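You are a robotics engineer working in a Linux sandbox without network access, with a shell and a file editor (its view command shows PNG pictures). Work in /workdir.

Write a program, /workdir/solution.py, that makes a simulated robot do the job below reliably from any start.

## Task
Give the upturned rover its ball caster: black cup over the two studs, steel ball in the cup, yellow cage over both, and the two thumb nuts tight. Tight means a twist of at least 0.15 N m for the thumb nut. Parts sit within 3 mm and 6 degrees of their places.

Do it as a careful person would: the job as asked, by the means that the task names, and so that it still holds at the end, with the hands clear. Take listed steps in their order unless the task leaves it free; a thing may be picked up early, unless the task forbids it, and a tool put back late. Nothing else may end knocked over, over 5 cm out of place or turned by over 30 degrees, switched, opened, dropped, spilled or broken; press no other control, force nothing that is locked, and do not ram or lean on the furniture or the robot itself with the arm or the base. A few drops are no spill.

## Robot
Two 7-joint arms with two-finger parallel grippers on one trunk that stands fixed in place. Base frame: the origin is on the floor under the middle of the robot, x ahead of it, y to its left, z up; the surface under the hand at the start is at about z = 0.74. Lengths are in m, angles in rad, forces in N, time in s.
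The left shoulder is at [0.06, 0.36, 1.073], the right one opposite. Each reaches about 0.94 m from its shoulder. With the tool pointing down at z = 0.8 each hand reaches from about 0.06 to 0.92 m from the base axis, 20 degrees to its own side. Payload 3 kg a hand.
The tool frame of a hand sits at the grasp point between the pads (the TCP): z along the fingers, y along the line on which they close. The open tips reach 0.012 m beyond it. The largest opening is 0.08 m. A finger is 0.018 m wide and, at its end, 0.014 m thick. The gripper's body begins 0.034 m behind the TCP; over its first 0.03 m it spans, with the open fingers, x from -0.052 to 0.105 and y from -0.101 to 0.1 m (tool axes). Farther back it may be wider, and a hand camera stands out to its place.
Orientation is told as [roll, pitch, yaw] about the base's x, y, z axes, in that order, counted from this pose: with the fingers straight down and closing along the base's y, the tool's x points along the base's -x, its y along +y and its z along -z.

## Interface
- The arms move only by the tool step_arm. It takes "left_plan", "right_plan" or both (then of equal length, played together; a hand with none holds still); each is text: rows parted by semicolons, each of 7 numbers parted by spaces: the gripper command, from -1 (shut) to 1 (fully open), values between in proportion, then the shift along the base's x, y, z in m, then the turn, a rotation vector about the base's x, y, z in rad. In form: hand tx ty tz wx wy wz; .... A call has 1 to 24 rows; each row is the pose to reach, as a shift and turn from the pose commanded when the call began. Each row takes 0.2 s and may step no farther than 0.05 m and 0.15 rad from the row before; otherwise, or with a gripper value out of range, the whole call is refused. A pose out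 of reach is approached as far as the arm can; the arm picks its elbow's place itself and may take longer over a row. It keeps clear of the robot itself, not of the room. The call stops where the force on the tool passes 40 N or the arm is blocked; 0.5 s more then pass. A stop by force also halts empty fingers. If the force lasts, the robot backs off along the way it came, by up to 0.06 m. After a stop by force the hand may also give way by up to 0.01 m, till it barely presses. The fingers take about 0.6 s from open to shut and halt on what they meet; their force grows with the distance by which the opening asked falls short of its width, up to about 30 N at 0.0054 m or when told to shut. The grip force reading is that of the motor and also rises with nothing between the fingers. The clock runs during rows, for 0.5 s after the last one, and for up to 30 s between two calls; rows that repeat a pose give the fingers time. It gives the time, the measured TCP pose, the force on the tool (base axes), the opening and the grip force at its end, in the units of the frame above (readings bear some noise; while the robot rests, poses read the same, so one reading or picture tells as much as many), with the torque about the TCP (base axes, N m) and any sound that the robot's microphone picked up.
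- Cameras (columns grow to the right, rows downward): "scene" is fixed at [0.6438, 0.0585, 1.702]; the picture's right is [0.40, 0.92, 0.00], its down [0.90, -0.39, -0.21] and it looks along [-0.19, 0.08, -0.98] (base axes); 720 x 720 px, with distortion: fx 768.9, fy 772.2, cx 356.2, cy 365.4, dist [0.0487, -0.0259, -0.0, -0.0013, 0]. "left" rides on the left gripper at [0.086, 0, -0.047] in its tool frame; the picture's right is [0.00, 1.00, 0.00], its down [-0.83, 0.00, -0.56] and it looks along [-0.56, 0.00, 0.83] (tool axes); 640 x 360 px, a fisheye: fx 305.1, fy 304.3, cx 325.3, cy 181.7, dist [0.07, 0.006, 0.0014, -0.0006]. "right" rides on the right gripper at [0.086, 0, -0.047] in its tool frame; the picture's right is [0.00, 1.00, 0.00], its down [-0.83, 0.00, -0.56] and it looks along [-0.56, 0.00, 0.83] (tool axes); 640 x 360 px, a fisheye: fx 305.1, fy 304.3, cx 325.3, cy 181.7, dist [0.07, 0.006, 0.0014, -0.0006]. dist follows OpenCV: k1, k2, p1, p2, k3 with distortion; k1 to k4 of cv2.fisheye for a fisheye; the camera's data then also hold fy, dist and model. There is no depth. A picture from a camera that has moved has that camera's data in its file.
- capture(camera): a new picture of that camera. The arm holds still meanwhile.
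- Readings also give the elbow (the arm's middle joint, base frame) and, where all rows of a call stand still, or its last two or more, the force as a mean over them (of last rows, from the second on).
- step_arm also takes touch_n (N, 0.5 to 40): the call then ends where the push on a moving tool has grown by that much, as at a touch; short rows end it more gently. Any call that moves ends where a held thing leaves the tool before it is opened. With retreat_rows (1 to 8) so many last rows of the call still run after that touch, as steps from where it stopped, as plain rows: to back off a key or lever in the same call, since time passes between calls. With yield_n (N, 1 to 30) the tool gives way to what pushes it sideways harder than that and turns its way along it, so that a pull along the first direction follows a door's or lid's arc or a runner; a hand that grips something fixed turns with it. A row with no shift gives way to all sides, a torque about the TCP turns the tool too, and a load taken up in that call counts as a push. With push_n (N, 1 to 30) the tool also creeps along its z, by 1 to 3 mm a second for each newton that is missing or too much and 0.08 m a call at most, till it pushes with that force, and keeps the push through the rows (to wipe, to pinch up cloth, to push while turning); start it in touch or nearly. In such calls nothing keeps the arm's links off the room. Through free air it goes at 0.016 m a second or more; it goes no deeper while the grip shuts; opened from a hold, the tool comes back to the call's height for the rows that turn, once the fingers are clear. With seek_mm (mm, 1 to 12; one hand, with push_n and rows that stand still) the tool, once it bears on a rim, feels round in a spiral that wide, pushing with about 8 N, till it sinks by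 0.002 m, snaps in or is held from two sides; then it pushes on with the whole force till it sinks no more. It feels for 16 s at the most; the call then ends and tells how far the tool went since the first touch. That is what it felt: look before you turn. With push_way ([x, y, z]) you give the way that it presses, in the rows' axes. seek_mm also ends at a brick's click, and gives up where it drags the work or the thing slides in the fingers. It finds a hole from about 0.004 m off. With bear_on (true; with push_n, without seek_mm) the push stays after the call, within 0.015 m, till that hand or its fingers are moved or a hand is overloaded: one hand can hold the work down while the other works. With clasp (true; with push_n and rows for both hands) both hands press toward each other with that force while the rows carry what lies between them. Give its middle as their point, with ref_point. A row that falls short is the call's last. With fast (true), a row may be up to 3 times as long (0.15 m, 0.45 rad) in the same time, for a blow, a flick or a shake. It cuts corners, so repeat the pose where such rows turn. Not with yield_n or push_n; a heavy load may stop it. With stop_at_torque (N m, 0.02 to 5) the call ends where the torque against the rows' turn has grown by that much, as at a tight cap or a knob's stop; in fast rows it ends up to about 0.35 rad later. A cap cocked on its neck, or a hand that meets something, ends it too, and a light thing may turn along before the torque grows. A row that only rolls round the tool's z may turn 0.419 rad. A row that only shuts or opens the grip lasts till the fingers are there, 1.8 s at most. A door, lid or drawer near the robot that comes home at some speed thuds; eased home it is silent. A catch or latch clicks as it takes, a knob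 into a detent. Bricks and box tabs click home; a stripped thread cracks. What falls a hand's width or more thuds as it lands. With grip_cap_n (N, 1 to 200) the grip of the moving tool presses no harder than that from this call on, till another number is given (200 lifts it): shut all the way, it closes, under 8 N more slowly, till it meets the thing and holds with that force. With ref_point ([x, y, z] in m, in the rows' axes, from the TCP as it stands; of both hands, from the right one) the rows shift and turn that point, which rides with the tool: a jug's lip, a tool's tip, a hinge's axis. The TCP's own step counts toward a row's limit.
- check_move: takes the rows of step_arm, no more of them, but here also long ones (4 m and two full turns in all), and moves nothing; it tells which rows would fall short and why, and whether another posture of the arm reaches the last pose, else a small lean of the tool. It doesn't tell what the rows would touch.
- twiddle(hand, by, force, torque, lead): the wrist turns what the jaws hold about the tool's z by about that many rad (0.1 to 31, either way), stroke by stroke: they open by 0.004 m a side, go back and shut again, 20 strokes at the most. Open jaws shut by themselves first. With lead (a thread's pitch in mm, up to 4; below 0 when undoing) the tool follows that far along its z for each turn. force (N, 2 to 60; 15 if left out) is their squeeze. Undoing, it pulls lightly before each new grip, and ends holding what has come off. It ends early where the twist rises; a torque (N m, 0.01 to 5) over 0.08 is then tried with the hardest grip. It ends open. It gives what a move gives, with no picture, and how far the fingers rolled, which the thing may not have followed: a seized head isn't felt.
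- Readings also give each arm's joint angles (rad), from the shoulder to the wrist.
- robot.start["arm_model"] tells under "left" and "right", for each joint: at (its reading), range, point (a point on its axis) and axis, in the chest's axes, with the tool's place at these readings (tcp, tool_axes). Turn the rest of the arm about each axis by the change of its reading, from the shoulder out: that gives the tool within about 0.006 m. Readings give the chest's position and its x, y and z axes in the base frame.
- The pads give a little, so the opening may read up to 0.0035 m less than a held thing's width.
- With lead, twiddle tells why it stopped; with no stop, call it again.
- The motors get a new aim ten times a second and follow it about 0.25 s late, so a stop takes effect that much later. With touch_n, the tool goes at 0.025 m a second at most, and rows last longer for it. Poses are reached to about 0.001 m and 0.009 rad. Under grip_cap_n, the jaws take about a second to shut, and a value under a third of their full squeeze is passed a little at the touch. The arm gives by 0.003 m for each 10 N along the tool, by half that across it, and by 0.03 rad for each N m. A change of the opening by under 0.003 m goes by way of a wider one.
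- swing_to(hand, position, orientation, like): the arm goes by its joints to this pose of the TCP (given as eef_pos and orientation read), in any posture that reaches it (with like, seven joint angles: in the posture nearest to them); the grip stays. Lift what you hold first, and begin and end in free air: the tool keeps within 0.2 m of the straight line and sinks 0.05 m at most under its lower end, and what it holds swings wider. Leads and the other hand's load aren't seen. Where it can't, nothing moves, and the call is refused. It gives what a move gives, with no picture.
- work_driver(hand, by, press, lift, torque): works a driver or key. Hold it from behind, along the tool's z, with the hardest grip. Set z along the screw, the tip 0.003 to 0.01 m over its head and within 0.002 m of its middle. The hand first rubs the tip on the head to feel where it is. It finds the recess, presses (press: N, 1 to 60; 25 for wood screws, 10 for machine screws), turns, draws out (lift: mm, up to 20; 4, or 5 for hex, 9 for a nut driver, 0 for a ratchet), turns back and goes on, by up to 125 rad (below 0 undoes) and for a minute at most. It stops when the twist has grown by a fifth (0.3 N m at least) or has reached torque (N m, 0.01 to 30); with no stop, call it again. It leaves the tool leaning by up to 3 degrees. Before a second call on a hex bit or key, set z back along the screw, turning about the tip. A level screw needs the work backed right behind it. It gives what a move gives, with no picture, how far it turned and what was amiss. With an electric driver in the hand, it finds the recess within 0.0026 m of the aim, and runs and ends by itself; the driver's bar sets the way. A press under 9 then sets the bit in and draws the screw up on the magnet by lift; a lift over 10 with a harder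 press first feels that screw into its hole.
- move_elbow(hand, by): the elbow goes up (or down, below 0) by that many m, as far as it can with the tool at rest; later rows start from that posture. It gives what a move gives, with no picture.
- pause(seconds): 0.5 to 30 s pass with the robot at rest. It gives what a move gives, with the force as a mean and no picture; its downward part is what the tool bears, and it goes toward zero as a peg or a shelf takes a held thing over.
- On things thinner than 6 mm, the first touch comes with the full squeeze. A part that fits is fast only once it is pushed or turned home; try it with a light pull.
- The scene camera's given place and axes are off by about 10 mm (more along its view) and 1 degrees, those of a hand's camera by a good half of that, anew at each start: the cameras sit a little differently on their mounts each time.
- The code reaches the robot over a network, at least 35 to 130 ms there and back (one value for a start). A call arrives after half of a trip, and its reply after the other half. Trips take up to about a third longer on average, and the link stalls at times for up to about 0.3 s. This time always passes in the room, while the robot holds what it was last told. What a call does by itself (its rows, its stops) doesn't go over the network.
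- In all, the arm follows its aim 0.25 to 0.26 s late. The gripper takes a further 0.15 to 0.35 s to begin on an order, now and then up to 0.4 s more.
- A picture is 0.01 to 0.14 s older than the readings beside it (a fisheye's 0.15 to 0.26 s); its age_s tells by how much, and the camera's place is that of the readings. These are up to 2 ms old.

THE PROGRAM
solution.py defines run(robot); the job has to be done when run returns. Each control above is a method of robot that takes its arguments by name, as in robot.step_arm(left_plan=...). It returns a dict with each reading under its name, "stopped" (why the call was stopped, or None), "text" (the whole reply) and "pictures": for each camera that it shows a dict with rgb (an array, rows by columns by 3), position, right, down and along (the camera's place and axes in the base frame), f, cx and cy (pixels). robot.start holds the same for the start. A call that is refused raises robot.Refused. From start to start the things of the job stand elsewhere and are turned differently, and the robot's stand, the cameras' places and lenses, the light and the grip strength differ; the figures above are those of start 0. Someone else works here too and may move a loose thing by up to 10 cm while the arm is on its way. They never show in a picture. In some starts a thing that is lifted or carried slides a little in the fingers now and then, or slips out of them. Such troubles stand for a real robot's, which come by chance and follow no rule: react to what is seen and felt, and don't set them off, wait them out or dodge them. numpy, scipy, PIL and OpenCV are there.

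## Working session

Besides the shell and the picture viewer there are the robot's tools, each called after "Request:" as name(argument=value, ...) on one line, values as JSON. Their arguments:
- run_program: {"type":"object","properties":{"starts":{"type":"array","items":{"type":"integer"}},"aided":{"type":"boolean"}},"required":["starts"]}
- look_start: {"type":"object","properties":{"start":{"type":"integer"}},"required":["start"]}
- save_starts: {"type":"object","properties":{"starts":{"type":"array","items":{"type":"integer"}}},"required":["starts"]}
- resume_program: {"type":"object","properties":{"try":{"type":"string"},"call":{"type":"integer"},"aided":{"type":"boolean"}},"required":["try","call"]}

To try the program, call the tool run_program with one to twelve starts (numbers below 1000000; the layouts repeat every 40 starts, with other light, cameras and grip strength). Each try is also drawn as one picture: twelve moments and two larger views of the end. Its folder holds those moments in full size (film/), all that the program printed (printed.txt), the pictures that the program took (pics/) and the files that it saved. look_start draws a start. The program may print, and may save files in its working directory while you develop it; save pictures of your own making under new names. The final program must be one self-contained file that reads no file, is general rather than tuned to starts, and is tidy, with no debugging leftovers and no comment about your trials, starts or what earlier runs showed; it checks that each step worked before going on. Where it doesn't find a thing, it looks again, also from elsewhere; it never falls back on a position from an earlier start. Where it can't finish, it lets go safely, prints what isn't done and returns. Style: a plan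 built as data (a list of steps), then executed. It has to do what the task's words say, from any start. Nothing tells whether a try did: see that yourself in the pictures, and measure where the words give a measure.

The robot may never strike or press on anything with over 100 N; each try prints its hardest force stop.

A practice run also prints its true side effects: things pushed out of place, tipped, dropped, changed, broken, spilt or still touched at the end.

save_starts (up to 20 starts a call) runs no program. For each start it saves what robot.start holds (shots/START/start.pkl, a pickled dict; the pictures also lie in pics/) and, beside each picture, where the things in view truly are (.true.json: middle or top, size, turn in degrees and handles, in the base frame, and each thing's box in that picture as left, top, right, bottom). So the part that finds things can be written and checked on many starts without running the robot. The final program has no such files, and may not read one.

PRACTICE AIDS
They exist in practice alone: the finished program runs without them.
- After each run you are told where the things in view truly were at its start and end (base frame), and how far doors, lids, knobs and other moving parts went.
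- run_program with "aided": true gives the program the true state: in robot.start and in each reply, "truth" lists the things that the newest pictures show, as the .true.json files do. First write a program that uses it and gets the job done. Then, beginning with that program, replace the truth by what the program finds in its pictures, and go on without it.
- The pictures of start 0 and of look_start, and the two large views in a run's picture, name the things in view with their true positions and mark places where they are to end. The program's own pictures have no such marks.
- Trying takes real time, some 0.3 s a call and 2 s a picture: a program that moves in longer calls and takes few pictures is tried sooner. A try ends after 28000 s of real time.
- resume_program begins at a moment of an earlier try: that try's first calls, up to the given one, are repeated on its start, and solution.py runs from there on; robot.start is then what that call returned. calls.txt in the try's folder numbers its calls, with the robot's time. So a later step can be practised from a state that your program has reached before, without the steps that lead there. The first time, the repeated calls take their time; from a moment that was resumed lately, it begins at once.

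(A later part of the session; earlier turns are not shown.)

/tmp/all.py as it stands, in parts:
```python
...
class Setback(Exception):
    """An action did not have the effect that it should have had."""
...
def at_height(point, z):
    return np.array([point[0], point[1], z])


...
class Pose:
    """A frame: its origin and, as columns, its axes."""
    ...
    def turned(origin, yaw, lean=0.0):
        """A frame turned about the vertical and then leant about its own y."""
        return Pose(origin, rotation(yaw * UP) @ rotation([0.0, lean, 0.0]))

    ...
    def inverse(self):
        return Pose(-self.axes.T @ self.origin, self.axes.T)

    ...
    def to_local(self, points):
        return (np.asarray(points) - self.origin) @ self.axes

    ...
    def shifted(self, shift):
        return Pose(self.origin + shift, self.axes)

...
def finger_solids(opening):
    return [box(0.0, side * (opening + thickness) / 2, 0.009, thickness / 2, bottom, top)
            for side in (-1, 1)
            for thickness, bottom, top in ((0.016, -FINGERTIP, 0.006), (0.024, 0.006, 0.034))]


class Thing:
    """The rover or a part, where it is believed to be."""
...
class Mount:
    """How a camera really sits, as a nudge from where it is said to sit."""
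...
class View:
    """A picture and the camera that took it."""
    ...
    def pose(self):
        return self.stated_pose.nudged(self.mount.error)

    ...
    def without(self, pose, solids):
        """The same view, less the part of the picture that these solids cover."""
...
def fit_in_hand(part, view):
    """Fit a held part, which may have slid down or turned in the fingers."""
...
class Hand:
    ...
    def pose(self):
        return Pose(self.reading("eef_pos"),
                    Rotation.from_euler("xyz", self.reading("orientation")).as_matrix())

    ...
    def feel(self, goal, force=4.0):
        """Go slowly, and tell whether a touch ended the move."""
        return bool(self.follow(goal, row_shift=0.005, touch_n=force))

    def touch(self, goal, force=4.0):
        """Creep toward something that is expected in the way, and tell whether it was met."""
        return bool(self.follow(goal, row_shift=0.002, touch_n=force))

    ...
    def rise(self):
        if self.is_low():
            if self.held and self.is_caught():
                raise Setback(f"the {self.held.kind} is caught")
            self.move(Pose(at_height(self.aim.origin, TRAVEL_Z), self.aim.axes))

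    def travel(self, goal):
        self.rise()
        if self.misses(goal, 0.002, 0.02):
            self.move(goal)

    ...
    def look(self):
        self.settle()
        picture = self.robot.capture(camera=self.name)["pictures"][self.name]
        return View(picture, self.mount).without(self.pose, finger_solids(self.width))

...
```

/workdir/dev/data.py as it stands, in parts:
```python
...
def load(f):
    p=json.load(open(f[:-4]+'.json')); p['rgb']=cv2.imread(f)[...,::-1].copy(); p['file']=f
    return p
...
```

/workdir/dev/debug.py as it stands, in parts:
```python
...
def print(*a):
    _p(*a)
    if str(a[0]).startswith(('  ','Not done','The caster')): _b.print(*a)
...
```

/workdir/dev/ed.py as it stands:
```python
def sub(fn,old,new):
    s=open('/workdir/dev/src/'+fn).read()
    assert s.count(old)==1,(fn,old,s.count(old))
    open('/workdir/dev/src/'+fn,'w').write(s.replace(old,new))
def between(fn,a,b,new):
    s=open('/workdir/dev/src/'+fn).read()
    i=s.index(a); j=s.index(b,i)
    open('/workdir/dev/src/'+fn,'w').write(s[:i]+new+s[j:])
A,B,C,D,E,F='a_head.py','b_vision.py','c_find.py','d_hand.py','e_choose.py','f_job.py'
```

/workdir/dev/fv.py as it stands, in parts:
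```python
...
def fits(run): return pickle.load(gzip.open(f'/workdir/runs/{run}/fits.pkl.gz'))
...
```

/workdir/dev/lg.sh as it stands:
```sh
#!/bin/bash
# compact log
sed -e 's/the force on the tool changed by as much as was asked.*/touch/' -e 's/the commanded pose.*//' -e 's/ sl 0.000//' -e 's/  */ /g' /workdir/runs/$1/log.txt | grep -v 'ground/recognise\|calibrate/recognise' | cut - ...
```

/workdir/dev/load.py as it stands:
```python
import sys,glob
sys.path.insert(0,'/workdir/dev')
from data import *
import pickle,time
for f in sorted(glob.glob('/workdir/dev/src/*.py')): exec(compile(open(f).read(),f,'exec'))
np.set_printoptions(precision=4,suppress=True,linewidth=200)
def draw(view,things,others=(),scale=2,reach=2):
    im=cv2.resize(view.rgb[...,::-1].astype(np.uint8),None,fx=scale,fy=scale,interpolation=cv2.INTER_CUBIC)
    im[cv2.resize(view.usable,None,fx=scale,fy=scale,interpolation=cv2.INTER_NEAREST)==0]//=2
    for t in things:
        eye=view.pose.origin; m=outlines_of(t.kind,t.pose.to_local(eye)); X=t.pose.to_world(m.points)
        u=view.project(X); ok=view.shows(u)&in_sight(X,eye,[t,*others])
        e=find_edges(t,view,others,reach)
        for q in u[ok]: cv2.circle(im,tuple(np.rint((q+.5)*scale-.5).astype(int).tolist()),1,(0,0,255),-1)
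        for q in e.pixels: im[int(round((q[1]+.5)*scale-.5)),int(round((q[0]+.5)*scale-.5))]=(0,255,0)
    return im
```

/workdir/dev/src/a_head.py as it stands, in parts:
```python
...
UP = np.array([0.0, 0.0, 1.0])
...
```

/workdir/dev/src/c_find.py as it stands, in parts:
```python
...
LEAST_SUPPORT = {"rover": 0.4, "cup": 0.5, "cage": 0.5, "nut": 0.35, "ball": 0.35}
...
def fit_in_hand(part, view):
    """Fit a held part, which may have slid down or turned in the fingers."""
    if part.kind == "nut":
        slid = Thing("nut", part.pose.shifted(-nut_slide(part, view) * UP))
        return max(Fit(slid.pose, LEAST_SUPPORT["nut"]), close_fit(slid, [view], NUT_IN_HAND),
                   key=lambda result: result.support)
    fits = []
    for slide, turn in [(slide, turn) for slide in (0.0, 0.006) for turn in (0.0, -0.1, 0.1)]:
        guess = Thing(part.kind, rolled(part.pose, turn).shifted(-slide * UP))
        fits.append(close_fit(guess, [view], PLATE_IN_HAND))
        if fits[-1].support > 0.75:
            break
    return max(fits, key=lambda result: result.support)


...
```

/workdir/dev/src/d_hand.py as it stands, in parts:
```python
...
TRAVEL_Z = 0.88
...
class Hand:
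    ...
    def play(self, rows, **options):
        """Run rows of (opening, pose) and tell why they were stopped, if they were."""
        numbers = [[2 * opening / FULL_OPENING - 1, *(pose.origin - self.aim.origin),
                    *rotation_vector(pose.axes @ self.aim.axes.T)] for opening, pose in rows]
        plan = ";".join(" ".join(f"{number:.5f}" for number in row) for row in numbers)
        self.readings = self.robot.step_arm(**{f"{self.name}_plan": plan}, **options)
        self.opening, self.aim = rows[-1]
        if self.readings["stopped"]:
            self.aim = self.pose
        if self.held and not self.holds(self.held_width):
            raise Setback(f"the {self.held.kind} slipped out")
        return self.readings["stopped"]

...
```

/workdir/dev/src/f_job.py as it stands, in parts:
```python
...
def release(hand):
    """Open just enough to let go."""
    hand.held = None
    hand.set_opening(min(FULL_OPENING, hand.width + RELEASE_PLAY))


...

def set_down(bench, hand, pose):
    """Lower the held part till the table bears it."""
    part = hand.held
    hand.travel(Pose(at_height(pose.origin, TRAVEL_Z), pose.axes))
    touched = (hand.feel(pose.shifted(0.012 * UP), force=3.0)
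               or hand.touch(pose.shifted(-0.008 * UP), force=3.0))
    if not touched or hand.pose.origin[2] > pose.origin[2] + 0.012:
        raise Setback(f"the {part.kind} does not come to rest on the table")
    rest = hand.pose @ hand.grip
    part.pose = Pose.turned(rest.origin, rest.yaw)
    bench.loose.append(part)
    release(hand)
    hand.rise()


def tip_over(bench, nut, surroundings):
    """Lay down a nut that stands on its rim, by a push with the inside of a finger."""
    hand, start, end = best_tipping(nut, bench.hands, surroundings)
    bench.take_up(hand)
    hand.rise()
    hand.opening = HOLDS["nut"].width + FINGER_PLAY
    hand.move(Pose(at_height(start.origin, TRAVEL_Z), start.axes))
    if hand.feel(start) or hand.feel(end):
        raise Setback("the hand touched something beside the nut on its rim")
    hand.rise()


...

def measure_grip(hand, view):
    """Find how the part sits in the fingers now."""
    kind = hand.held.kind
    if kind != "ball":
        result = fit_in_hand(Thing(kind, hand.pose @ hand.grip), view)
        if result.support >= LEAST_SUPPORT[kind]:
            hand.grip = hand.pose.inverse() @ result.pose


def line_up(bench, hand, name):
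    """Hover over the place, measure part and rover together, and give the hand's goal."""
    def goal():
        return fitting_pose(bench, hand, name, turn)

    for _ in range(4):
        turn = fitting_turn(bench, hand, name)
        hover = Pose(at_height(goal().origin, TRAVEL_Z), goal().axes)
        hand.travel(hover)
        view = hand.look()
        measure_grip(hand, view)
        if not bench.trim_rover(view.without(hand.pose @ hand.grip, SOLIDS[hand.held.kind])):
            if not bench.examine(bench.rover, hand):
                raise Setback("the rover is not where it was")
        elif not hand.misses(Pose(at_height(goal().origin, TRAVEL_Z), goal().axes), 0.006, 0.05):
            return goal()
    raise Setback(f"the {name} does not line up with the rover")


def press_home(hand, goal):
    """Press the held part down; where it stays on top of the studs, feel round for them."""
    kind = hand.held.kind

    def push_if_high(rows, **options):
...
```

Request:
resume_program(try="042_start165", call=129, aided=true)

```text
start 165: the program ran to its end; ended at 207 s after 2 calls; force stops 0; side effects: caster cage is still touched; picture: runs/043_start165/film.png
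truly, at the start (base frame, m): upturned rover middle [0.668, -0.159, 0.787], turned 85.0 degrees; caster cup middle [0.688, 0.25, 0.757], turned -90.0 degrees; steel ball middle [0.691, 0.014, 0.753], turned -169.0 degrees; caster cage middle [0.598, 0.25, 0.763], turned -90.0 degrees; thumb nut middle [0.76, 0.236, 0.746], turned 138.0 degrees; thumb nut middle [0.52, 0.314, 0.746], turned -19.0 degrees; caster parts board middle [0.64, 0.21, 0.745], turned -90.0 degrees; memory stick middle [0.784, 0.384, 0.744], turned -70.0 degrees; fifteen-hole beam middle [0.828, 0.284, 0.749], turned -88.0 degrees; eleven-hole beam middle [0.856, 0.29, 0.749], turned -91.0 degrees; main mouse middle [0.666, 0.574, 0.761], turned -48.0 degrees; programming lead plug middle [0.782, 0.619, 0.968], turned -90.0 degrees; forty-tooth gear middle [0.83, 0.129, 0.747], turned -126.0 degrees; beams tray middle [0.87, 0.29, 0.76], turned -90.0 degrees; main mouse second button middle [0.696, 0.581, 0.767], slid to -0.0 (shut 0.0, open 0.001); tower power button middle [0.791, 0.58, 0.854], slid to -0.0 (shut 0.0, open 0.002)
truly, at the end (base frame, m): upturned rover middle [0.668, -0.159, 0.787], turned 85.0 degrees; caster cup middle [0.723, -0.164, 0.802], turned 85.0 degrees; steel ball middle [0.723, -0.164, 0.822], turned -99.0 degrees; caster cage middle [0.608, 0.179, 0.863], turned -90.0 degrees; thumb nut middle [0.76, 0.236, 0.746], turned 138.0 degrees; thumb nut middle [0.52, 0.314, 0.746], turned -19.0 degrees; caster parts board middle [0.64, 0.21, 0.745], turned -90.0 degrees; forty-tooth gear middle [0.83, 0.129, 0.747], turned -126.0 degrees; fifteen-hole beam middle [0.828, 0.284, 0.749], turned -88.0 degrees; twenty-four-tooth gear middle [0.83, 0.07, 0.747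], turned -50.0 degrees; memory stick middle [0.784, 0.384, 0.744], turned -70.0 degrees; eleven-hole beam middle [0.856, 0.29, 0.749], turned -91.0 degrees; gears tray middle [0.86, 0.07, 0.76], turned -90.0 degrees; thirty-six-tooth gear middle [0.83, 0.011, 0.747], turned -78.0 degrees; beams tray middle [0.87, 0.29, 0.76], turned -90.0 degrees; twenty-tooth gear middle [0.89, 0.129, 0.747], turned -111.0 degrees
truly, parts that move: main mouse second button slides from 0 (shut) to 1 (open) mm: -0 at the start, -0 to -0 on the way, -0 at the end; tower power button slides from 0 (shut) to 2 (open) mm: -0 at the start, -0 to -0 on the way, -0 at the end; generator crank turns from 0 (shut) to 360 (open) degrees: -0 at the start, -0 to -0 on the way, -0 at the end; main mouse wheel turns from 0 (shut) to 360 (open) degrees: -0 at the start, -0 to -0 on the way, -0 at the end; main mouse main button slides from 0 (shut) to 1 (open) mm: -0 at the start, -0 to -0 on the way, -0 at the end
[0.6083, 0.178, 0.88] [0.004, 0.0, -1.569]
```

```bash
cd /workdir/dev; ls ../runs/043_start165/pics; cat > t31.py <<'EOF'
from fv import *
F=fits('042_start165'); err=[v[2] for f in F for v in f['views'] if v[0][-1]=='l'][-1]
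m=Mount(); m.error=err; m.calibrated=True
f=sorted(glob.glob('/workdir/runs/043_start165/pics/*left.png'))[-1]
hp=Pose([0.6083, 0.178, 0.88],Rotation.from_euler('xyz',[0.004,0,-1.569]).as_matrix())
v=View(load(f),m).without(hp,finger_solids(0.0388))
T=[]
for start in (0.023,0.017,0.029,0.041):
    th=Thing('cage',hp@Pose.turned([0,0,-start],np.pi)); t=time.time(); r=fit_in_hand(th,v); print(start,r.support,hp.to_local(r.pose.origin),r.pose.slant,time.time()-t)
    T.append(draw(v,[Thing('cage',r.pose)],scale=1))
cv2.imwrite('/tmp/o.png',np.vstack([np.hstack(T[:2]),np.hstack(T[2:])]))
EOF
python t31.py; grep -h "measure_grip/fit_in_hand" ../runs/0[234]*/log.txt | awk '{print $3, $6, $(NF-4), $(NF-2),$(NF-1),$NF}' | tr -d '[]' | awk '$NF<-3 {print}' | sort | head -50
```

```text
158_left.json
158_left.png
0.023 0.9736842105263158 [-0.0017 -0.0012 -0.035 ] 0.006296986829390143 0.14526700973510742
0.017 0.9736842105263158 [-0.0017 -0.0012 -0.035 ] 0.006565947355801744 0.5327401161193848
0.029 0.9736842105263158 [-0.0017 -0.0012 -0.035 ] 0.0059520891998249255 0.10458827018737793
0.041 0.9736842105263158 [-0.0017 -0.0012 -0.0351] 0.005960230931373591 0.10617423057556152
cup 0.15 err 4.3 -6.6 -5.2
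cup 0.20 err 3.5 -6.8 -5.4
cup 0.47  -6.6 -6.1 -7.8
cup 0.59 err 0.8 -6.1 -3.3
cup 0.60 err 0.9 -5.8 -3.2
cup 0.61 0.9 -0.4 -6.6 -4.5
cup 0.77 0.023 -0.5 -0.1 -3.8
cup 0.88 0.001 -0. 0.3 -3.2
```

View /tmp/o.png

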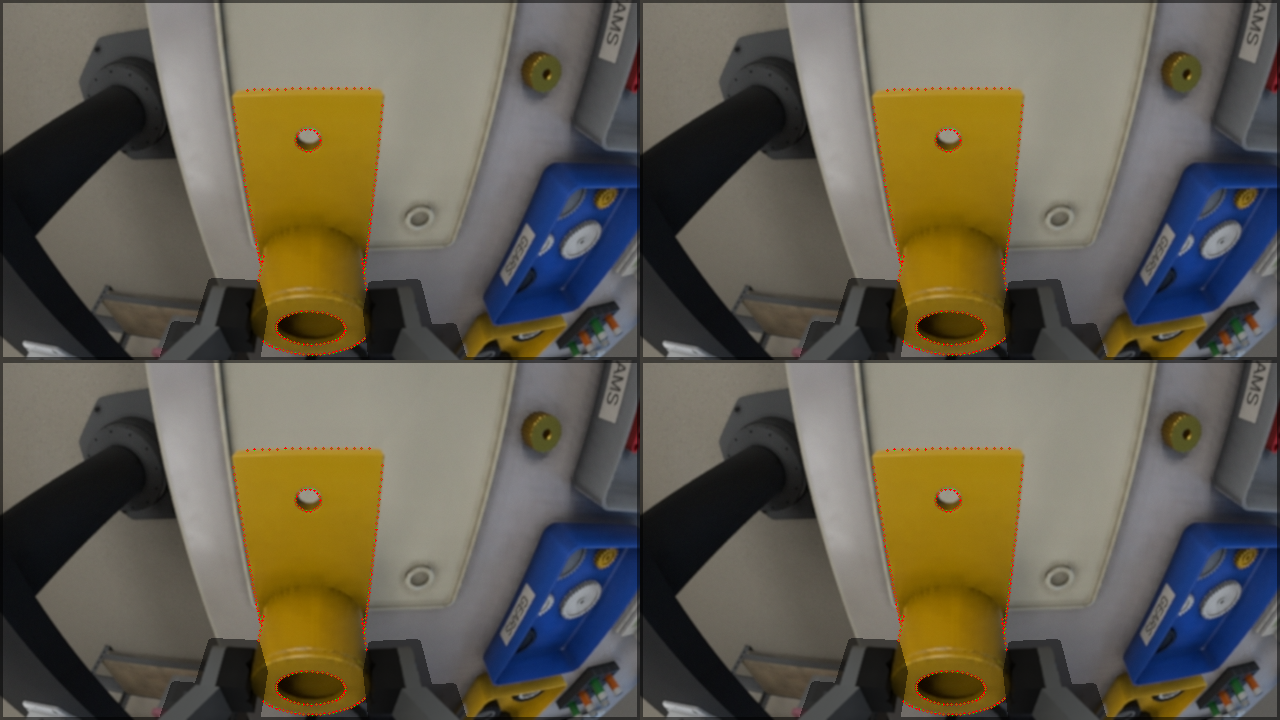

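```bash
cd /workdir/dev; python - <<'EOF'
from ed import *
between(F,'def set_down(','def tip_over(','''def measure_grip(hand, view):
    """Find how the part sits in the fingers now; give the hand's move that makes up for it."""
    kind, before = hand.held.kind, hand.grip
    if kind != "ball":
        result = fit_in_hand(Thing(kind, hand.pose @ hand.grip), view)
        if result.support >= LEAST_SUPPORT[kind]:
            hand.grip = hand.pose.inverse() @ result.pose
    amends = before @ hand.grip.inverse()
    hand.put_back_at = hand.put_back_at @ amends
    return amends


def set_down(bench, hand, pose):
    """Lower the held part till the table bears it; if that is early, see whether it has slid."""
    for leeway in (0.01, 0.025):
        hand.travel(Pose(at_height(pose.origin, TRAVEL_Z), pose.axes))
        touched = (hand.feel(pose.shifted(0.012 * UP), force=3.0)
                   or hand.touch(pose.shifted(-0.008 * UP), force=3.0))
        if touched and hand.pose.origin[2] < pose.origin[2] + leeway:
            break
        hand.rise()
        pose = pose @ measure_grip(hand, hand.look())
    else:
        raise Setback(f"the {hand.held.kind} does not come to rest on the table")
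    rest = hand.pose @ hand.grip
    hand.held.pose = Pose.turned(rest.origin, rest.yaw)
    bench.loose.append(hand.held)
    release(hand)
    hand.rise()


''')
between(F,'def measure_grip(hand, view):\n    """Find how the part sits in the fingers now."""','def line_up(','')
sub(C,'for slide in (0.0, 0.006) for turn in (0.0, -0.1, 0.1)]','for slide in (0.0, 0.008) for turn in (0.0, -0.1, 0.1)]')
EOF
./lg.sh 042_start157 200 | grep -A22 "^put the cup" | tail -16;  ./lg.sh 042_start157 200 | grep -A26 "^put the first nut"; grep -B6 -A3 "seek_mm" ../runs/042_start157/calls_log.txt | sed -E 's/J=\[[^]]*\]//; s/E=\[[^]]*\]//; s/step_arm//; s/the force on the tool changed.*/touch/' | cut -c1-250
```

```text
 #44 t=70.5 ["stopped in row 15 (right hand): touch
 #46 t=90.3 ['the right tool went since the first touch: [-0.0035, -0.0044, -0.0002]']
 the cup stopped 3.2 mm from its seat; lining it up again
 fit measure_grip/fit_in_hand cup ['093r'] sup 0.77 at [ 0.5878 -0.0918 0.8522] yaw -1.492 sl 0.023 moved [-0.5 -0.1 -3.8]
 fit trim_rover/rover_in rover ['093r'] sup 0.91 at [ 0.5875 -0.0966 0.79 ] yaw -1.461 moved [-4.1 -6. -0. ]
 fit measure_grip/fit_in_hand cup ['096r'] sup 0.78 at [ 0.5856 -0.0967 0.8535] yaw -1.457 sl 0.004 moved [0.1 0.1 0. ]
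 fit trim_rover/rover_in rover ['096r'] sup 0.91 at [ 0.5874 -0.0964 0.79 ] yaw -1.462 moved [-0.1 0.2 -0. ]
 #61 t=107.5 ["stopped in row 17 (right hand): touch
 fit trim_rover/rover_in rover ['110r'] sup 0.83 at [ 0.5873 -0.0966 0.79 ] yaw -1.461 moved [-0.1 -0.2 -0. ]
 fit install/shows_in_place cup ['110r'] sup 0.84 at [ 0.5864 -0.0965 0.7899] yaw -1.454 sl 0.026 moved [-0.9 0.1 -0.1]
== #65 t=110.7
put the ball in the cup
 fit take_up/calibrate cage ['118l', '121l', '125l', '129l', '133l'] sup 0.75 at [0.6481 0.2491 0.7448] yaw 1.570 moved [-1.4 3.2 2.3] mount [ 0.0015 -0.0007 -0.0016 0.0026 0.0044 0.0108]
 fit fetch/rover_in rover ['136l'] sup 0.83 at [ 0.5873 -0.0969 0.79 ] yaw -1.463 moved [ 0.1 -0.3 -0. ]
 fit recognise/recognise cage ['136l'] sup 0.97 at [0.6482 0.2494 0.7446] yaw 1.570 moved [-0.5 -0.9 2.1]
 fit recognise/recognise nut ['136l'] sup 0.97 at [0.7547 0.2603 0.7411] yaw 0.000 moved [ 0.9 0.6 -1.4]
put the first nut on its stud
 fit recognise/recognise nut ['211l'] sup 0.90 at [0.5713 0.1835 0.7416] yaw -0.000 moved [ 0.1 0.1 -0.9]
 grasp #137 nut left cost 0.5 crowd 0.4 yaw -0.00 lean -0.00 direct True
 fit fetch/pick nut ['211l', '218l'] sup 0.82 at [0.5714 0.1834 0.7402] yaw 0.000 moved [ 0.1 -0.2 -1.4]
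 fit measure_grip/fit_in_hand nut ['230l'] sup 0.47 at [ 0.581 -0.0466 0.8649] yaw -1.457 sl 0.003 moved [-0. -0.1 0.2]
 fit trim_rover/rover_in rover ['230l'] sup 0.91 at [ 0.5869 -0.0971 0.79 ] yaw -1.463 moved [0.2 0. 0. ]
 #160 t=241.7 ["stopped in row 3 (left hand): touch
 #162 t=250.2 ['the left tool went since the first touch: [-0.0031, 0.0022, -0.0001]', 'stopped in row 2 (left hand): it sank and bears again, or is held from two sides; 
 the first nut stopped 4.0 mm from its seat; lining it up again
 the nut is caught
 fit trim_rover/rover_in rover ['260l'] sup 0.86 at [ 0.5874 -0.0927 0.79 ] yaw -1.398 moved [0.5 4.5 0. ]
 #176 t=264.2 ["stopped in row 6 (left hand): touch
== #177 t=265.2
tighten the first nut
 fit trim_rover/rover_in rover ['267l'] sup 0.92 at [ 0.5871 -0.0925 0.79 ] yaw -1.400 moved [-0.3 0.1 0. ]
 #242 t=411.0 ['stopped in row 5 (left hand): the torque grew by the amount asked; 
 #255 t=427.3 ["stopped in row 10 (left hand): touch
 the first nut holds against 0.30 N m, 0.1 mm above the cage
== #256 t=428.3
put the second nut on its stud
 fit trim_rover/rover_in rover ['430l'] sup 0.87 at [ 0.5866 -0.0919 0.79 ] yaw -1.406 moved [-0.4 0.7 0. ]
 fit recognise/recognise nut ['440l'] sup 0.83 at [0.7534 0.2581 0.7423] yaw -0.000 moved [-0.1 -0. -0.2]
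 fit tilted/fit_on_rim nut ['440l'] sup 0.49 at [0.7586 0.2576 0.7542] yaw 3.064 sl 1.571 moved [ 5.2 -0.5 11.7]
 grasp #266 nut left cost 0.5 crowd 0.4 yaw -0.00 lean -0.00 direct True
 fit fetch/pick nut ['440l', '447l'] sup 0.72 at [0.7522 0.2582 0.745 ] yaw 0.000 moved [-1.1 0.2 2.7]
 fit measure_grip/fit_in_hand nut ['460l'] sup 0.82 at [ 0.5959 -0.1436 0.8646] yaw -1.400 sl 0.009 moved [ 0. -0.3 0.1]
 fit trim_rover/rover_in rover ['460l'] sup 0.87 at [ 0.5866 -0.0918 0.79 ] yaw -1.406 moved [-0. 0.1 0. ]
#40 t=64.0  {'touch_n': 4.0} right rows=9 p=[0.5892, -0.0917, 0.8397] o=[0.005, -0.002, 0.325] F=[0.5, -0.5, -0.6] T=[0.0, 0.01, 0.04] w=0.0292   []
#41 t=65.1 pause {'seconds': 0.5} []
#42 t=65.9  {} right rows=1 p=[0.5889, -0.0924, 0.8395] o=[0.005, -0.002, 0.325] F=[0.1, 0.7, -0.8] T=[0.0, 0.01, -0.01] w=0.0292   []
#43 t=67.0 pause {'seconds': 0.5} []
#44 t=70.5  {'touch_n': 4.0} right rows=17 p=[0.5887, -0.0921, 0.8143] o=[0.005, -0.003, 0.318] F=[0.6, -0.8, 0.4] T=[-0.03, -0.01, -0.05] w=0.0292   ["stopped in row 15 (right hand): touch
#45 t=73.5  {'push_n': 8} right rows=12 p=[0.5891, -0.0917, 0.8139] o=[0.0, -0.004, 0.324] F=[-0.3, 1.1, 7.0] T=[0.0, 0.07, -0.06] w=0.0292   []
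#46 t=90.3  {'push_n': 8, 'seek_mm': 3} right rows=2 p=[0.5859, -0.096, 0.8136] o=[-0.009, -0.016, 0.356] F=[3.6, 0.8, 5.7] T=[0.18, 0.1, 0.05] w=0.0292   ['the right tool went since the first touch: [-0.0035, -0.0044, -0.0002]']
#47 t=91.0  {} right rows=1 p=[0.5847, -0.0968, 0.8224] o=[-0.01, -0.008, 0.368] F=[5.5, 0.9, 0.3] T=[0.07, -0.11, -0.21] w=0.0292   []
#48 t=92.0  {} right rows=2 p=[0.5823, -0.0973, 0.8768] o=[-0.01, -0.002, 0.373] F=[0.6, 0.5, -1.8] T=[0.06, 0.01, -0.02] w=0.0292   []
#49 t=92.8  {} right rows=1 p=[0.5858, -0.093, 0.8766] o=[0.0, 0.012, 0.341] F=[-0.1, -0.5, -1.0] T=[0.03, 0.01, -0.02] w=0.0292   []
--
#156 t=237.8 pause {'seconds': 0.5} []
#157 t=238.6  {} left rows=1 p=[0.5805, -0.0451, 0.8336] o=[-0.006, -0.005, -1.458] F=[-0.2, -0.4, -0.8] T=[-0.02, 0.05, 0.0] w=0.0243   []
#158 t=239.7 pause {'seconds': 0.5} []
#159 t=240.4  {} left rows=1 p=[0.5816, -0.0454, 0.8331] o=[-0.006, -0.005, -1.458] F=[0.2, 0.8, -0.3] T=[0.0, 0.0, -0.02] w=0.0243   []
#160 t=241.7  {'touch_n': 4.0} left rows=9 p=[0.5815, -0.0453, 0.8306] o=[-0.006, -0.004, -1.458] F=[0.3, 0.6, -0.7] T=[0.03, 0.01, 0.0] w=0.0243   ["stopped in row 3 (left hand): touch
#161 t=244.7  {'push_n': 8} left rows=12 p=[0.581, -0.0447, 0.8255] o=[-0.007, -0.002, -1.456] F=[-5.0, 6.0, 7.7] T=[0.07, 0.08, 0.01] w=0.0243   []
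#162 t=250.2  {'push_n': 8, 'seek_mm': 3} left rows=2 p=[0.5782, -0.0426, 0.8255] o=[0.004, -0.009, -1.472] F=[-0.8, 0.8, -0.6] T=[-0.05, -0.05, 0.02] w=0.0243   ['the left tool went since the first touch: [-0.0031, 0.0022, -0.0001]', 'stopped in row
#163 t=251.0  {} left rows=1 p=[0.5786, -0.0429, 0.8339] o=[-0.002, -0.004, -1.471] F=[1.0, -1.0, -7.9] T=[0.1, 0.07, -0.01] w=0.0244   []
#164 t=251.8  {} left rows=1 p=[0.5789, -0.0424, 0.8282] o=[0.003, -0.01, -1.472] F=[-3.9, 4.4, 1.0] T=[-0.04, 0.05, 0.0] w=0.0244   []
#165 t=252.9 pause {'seconds': 0.5} []
```

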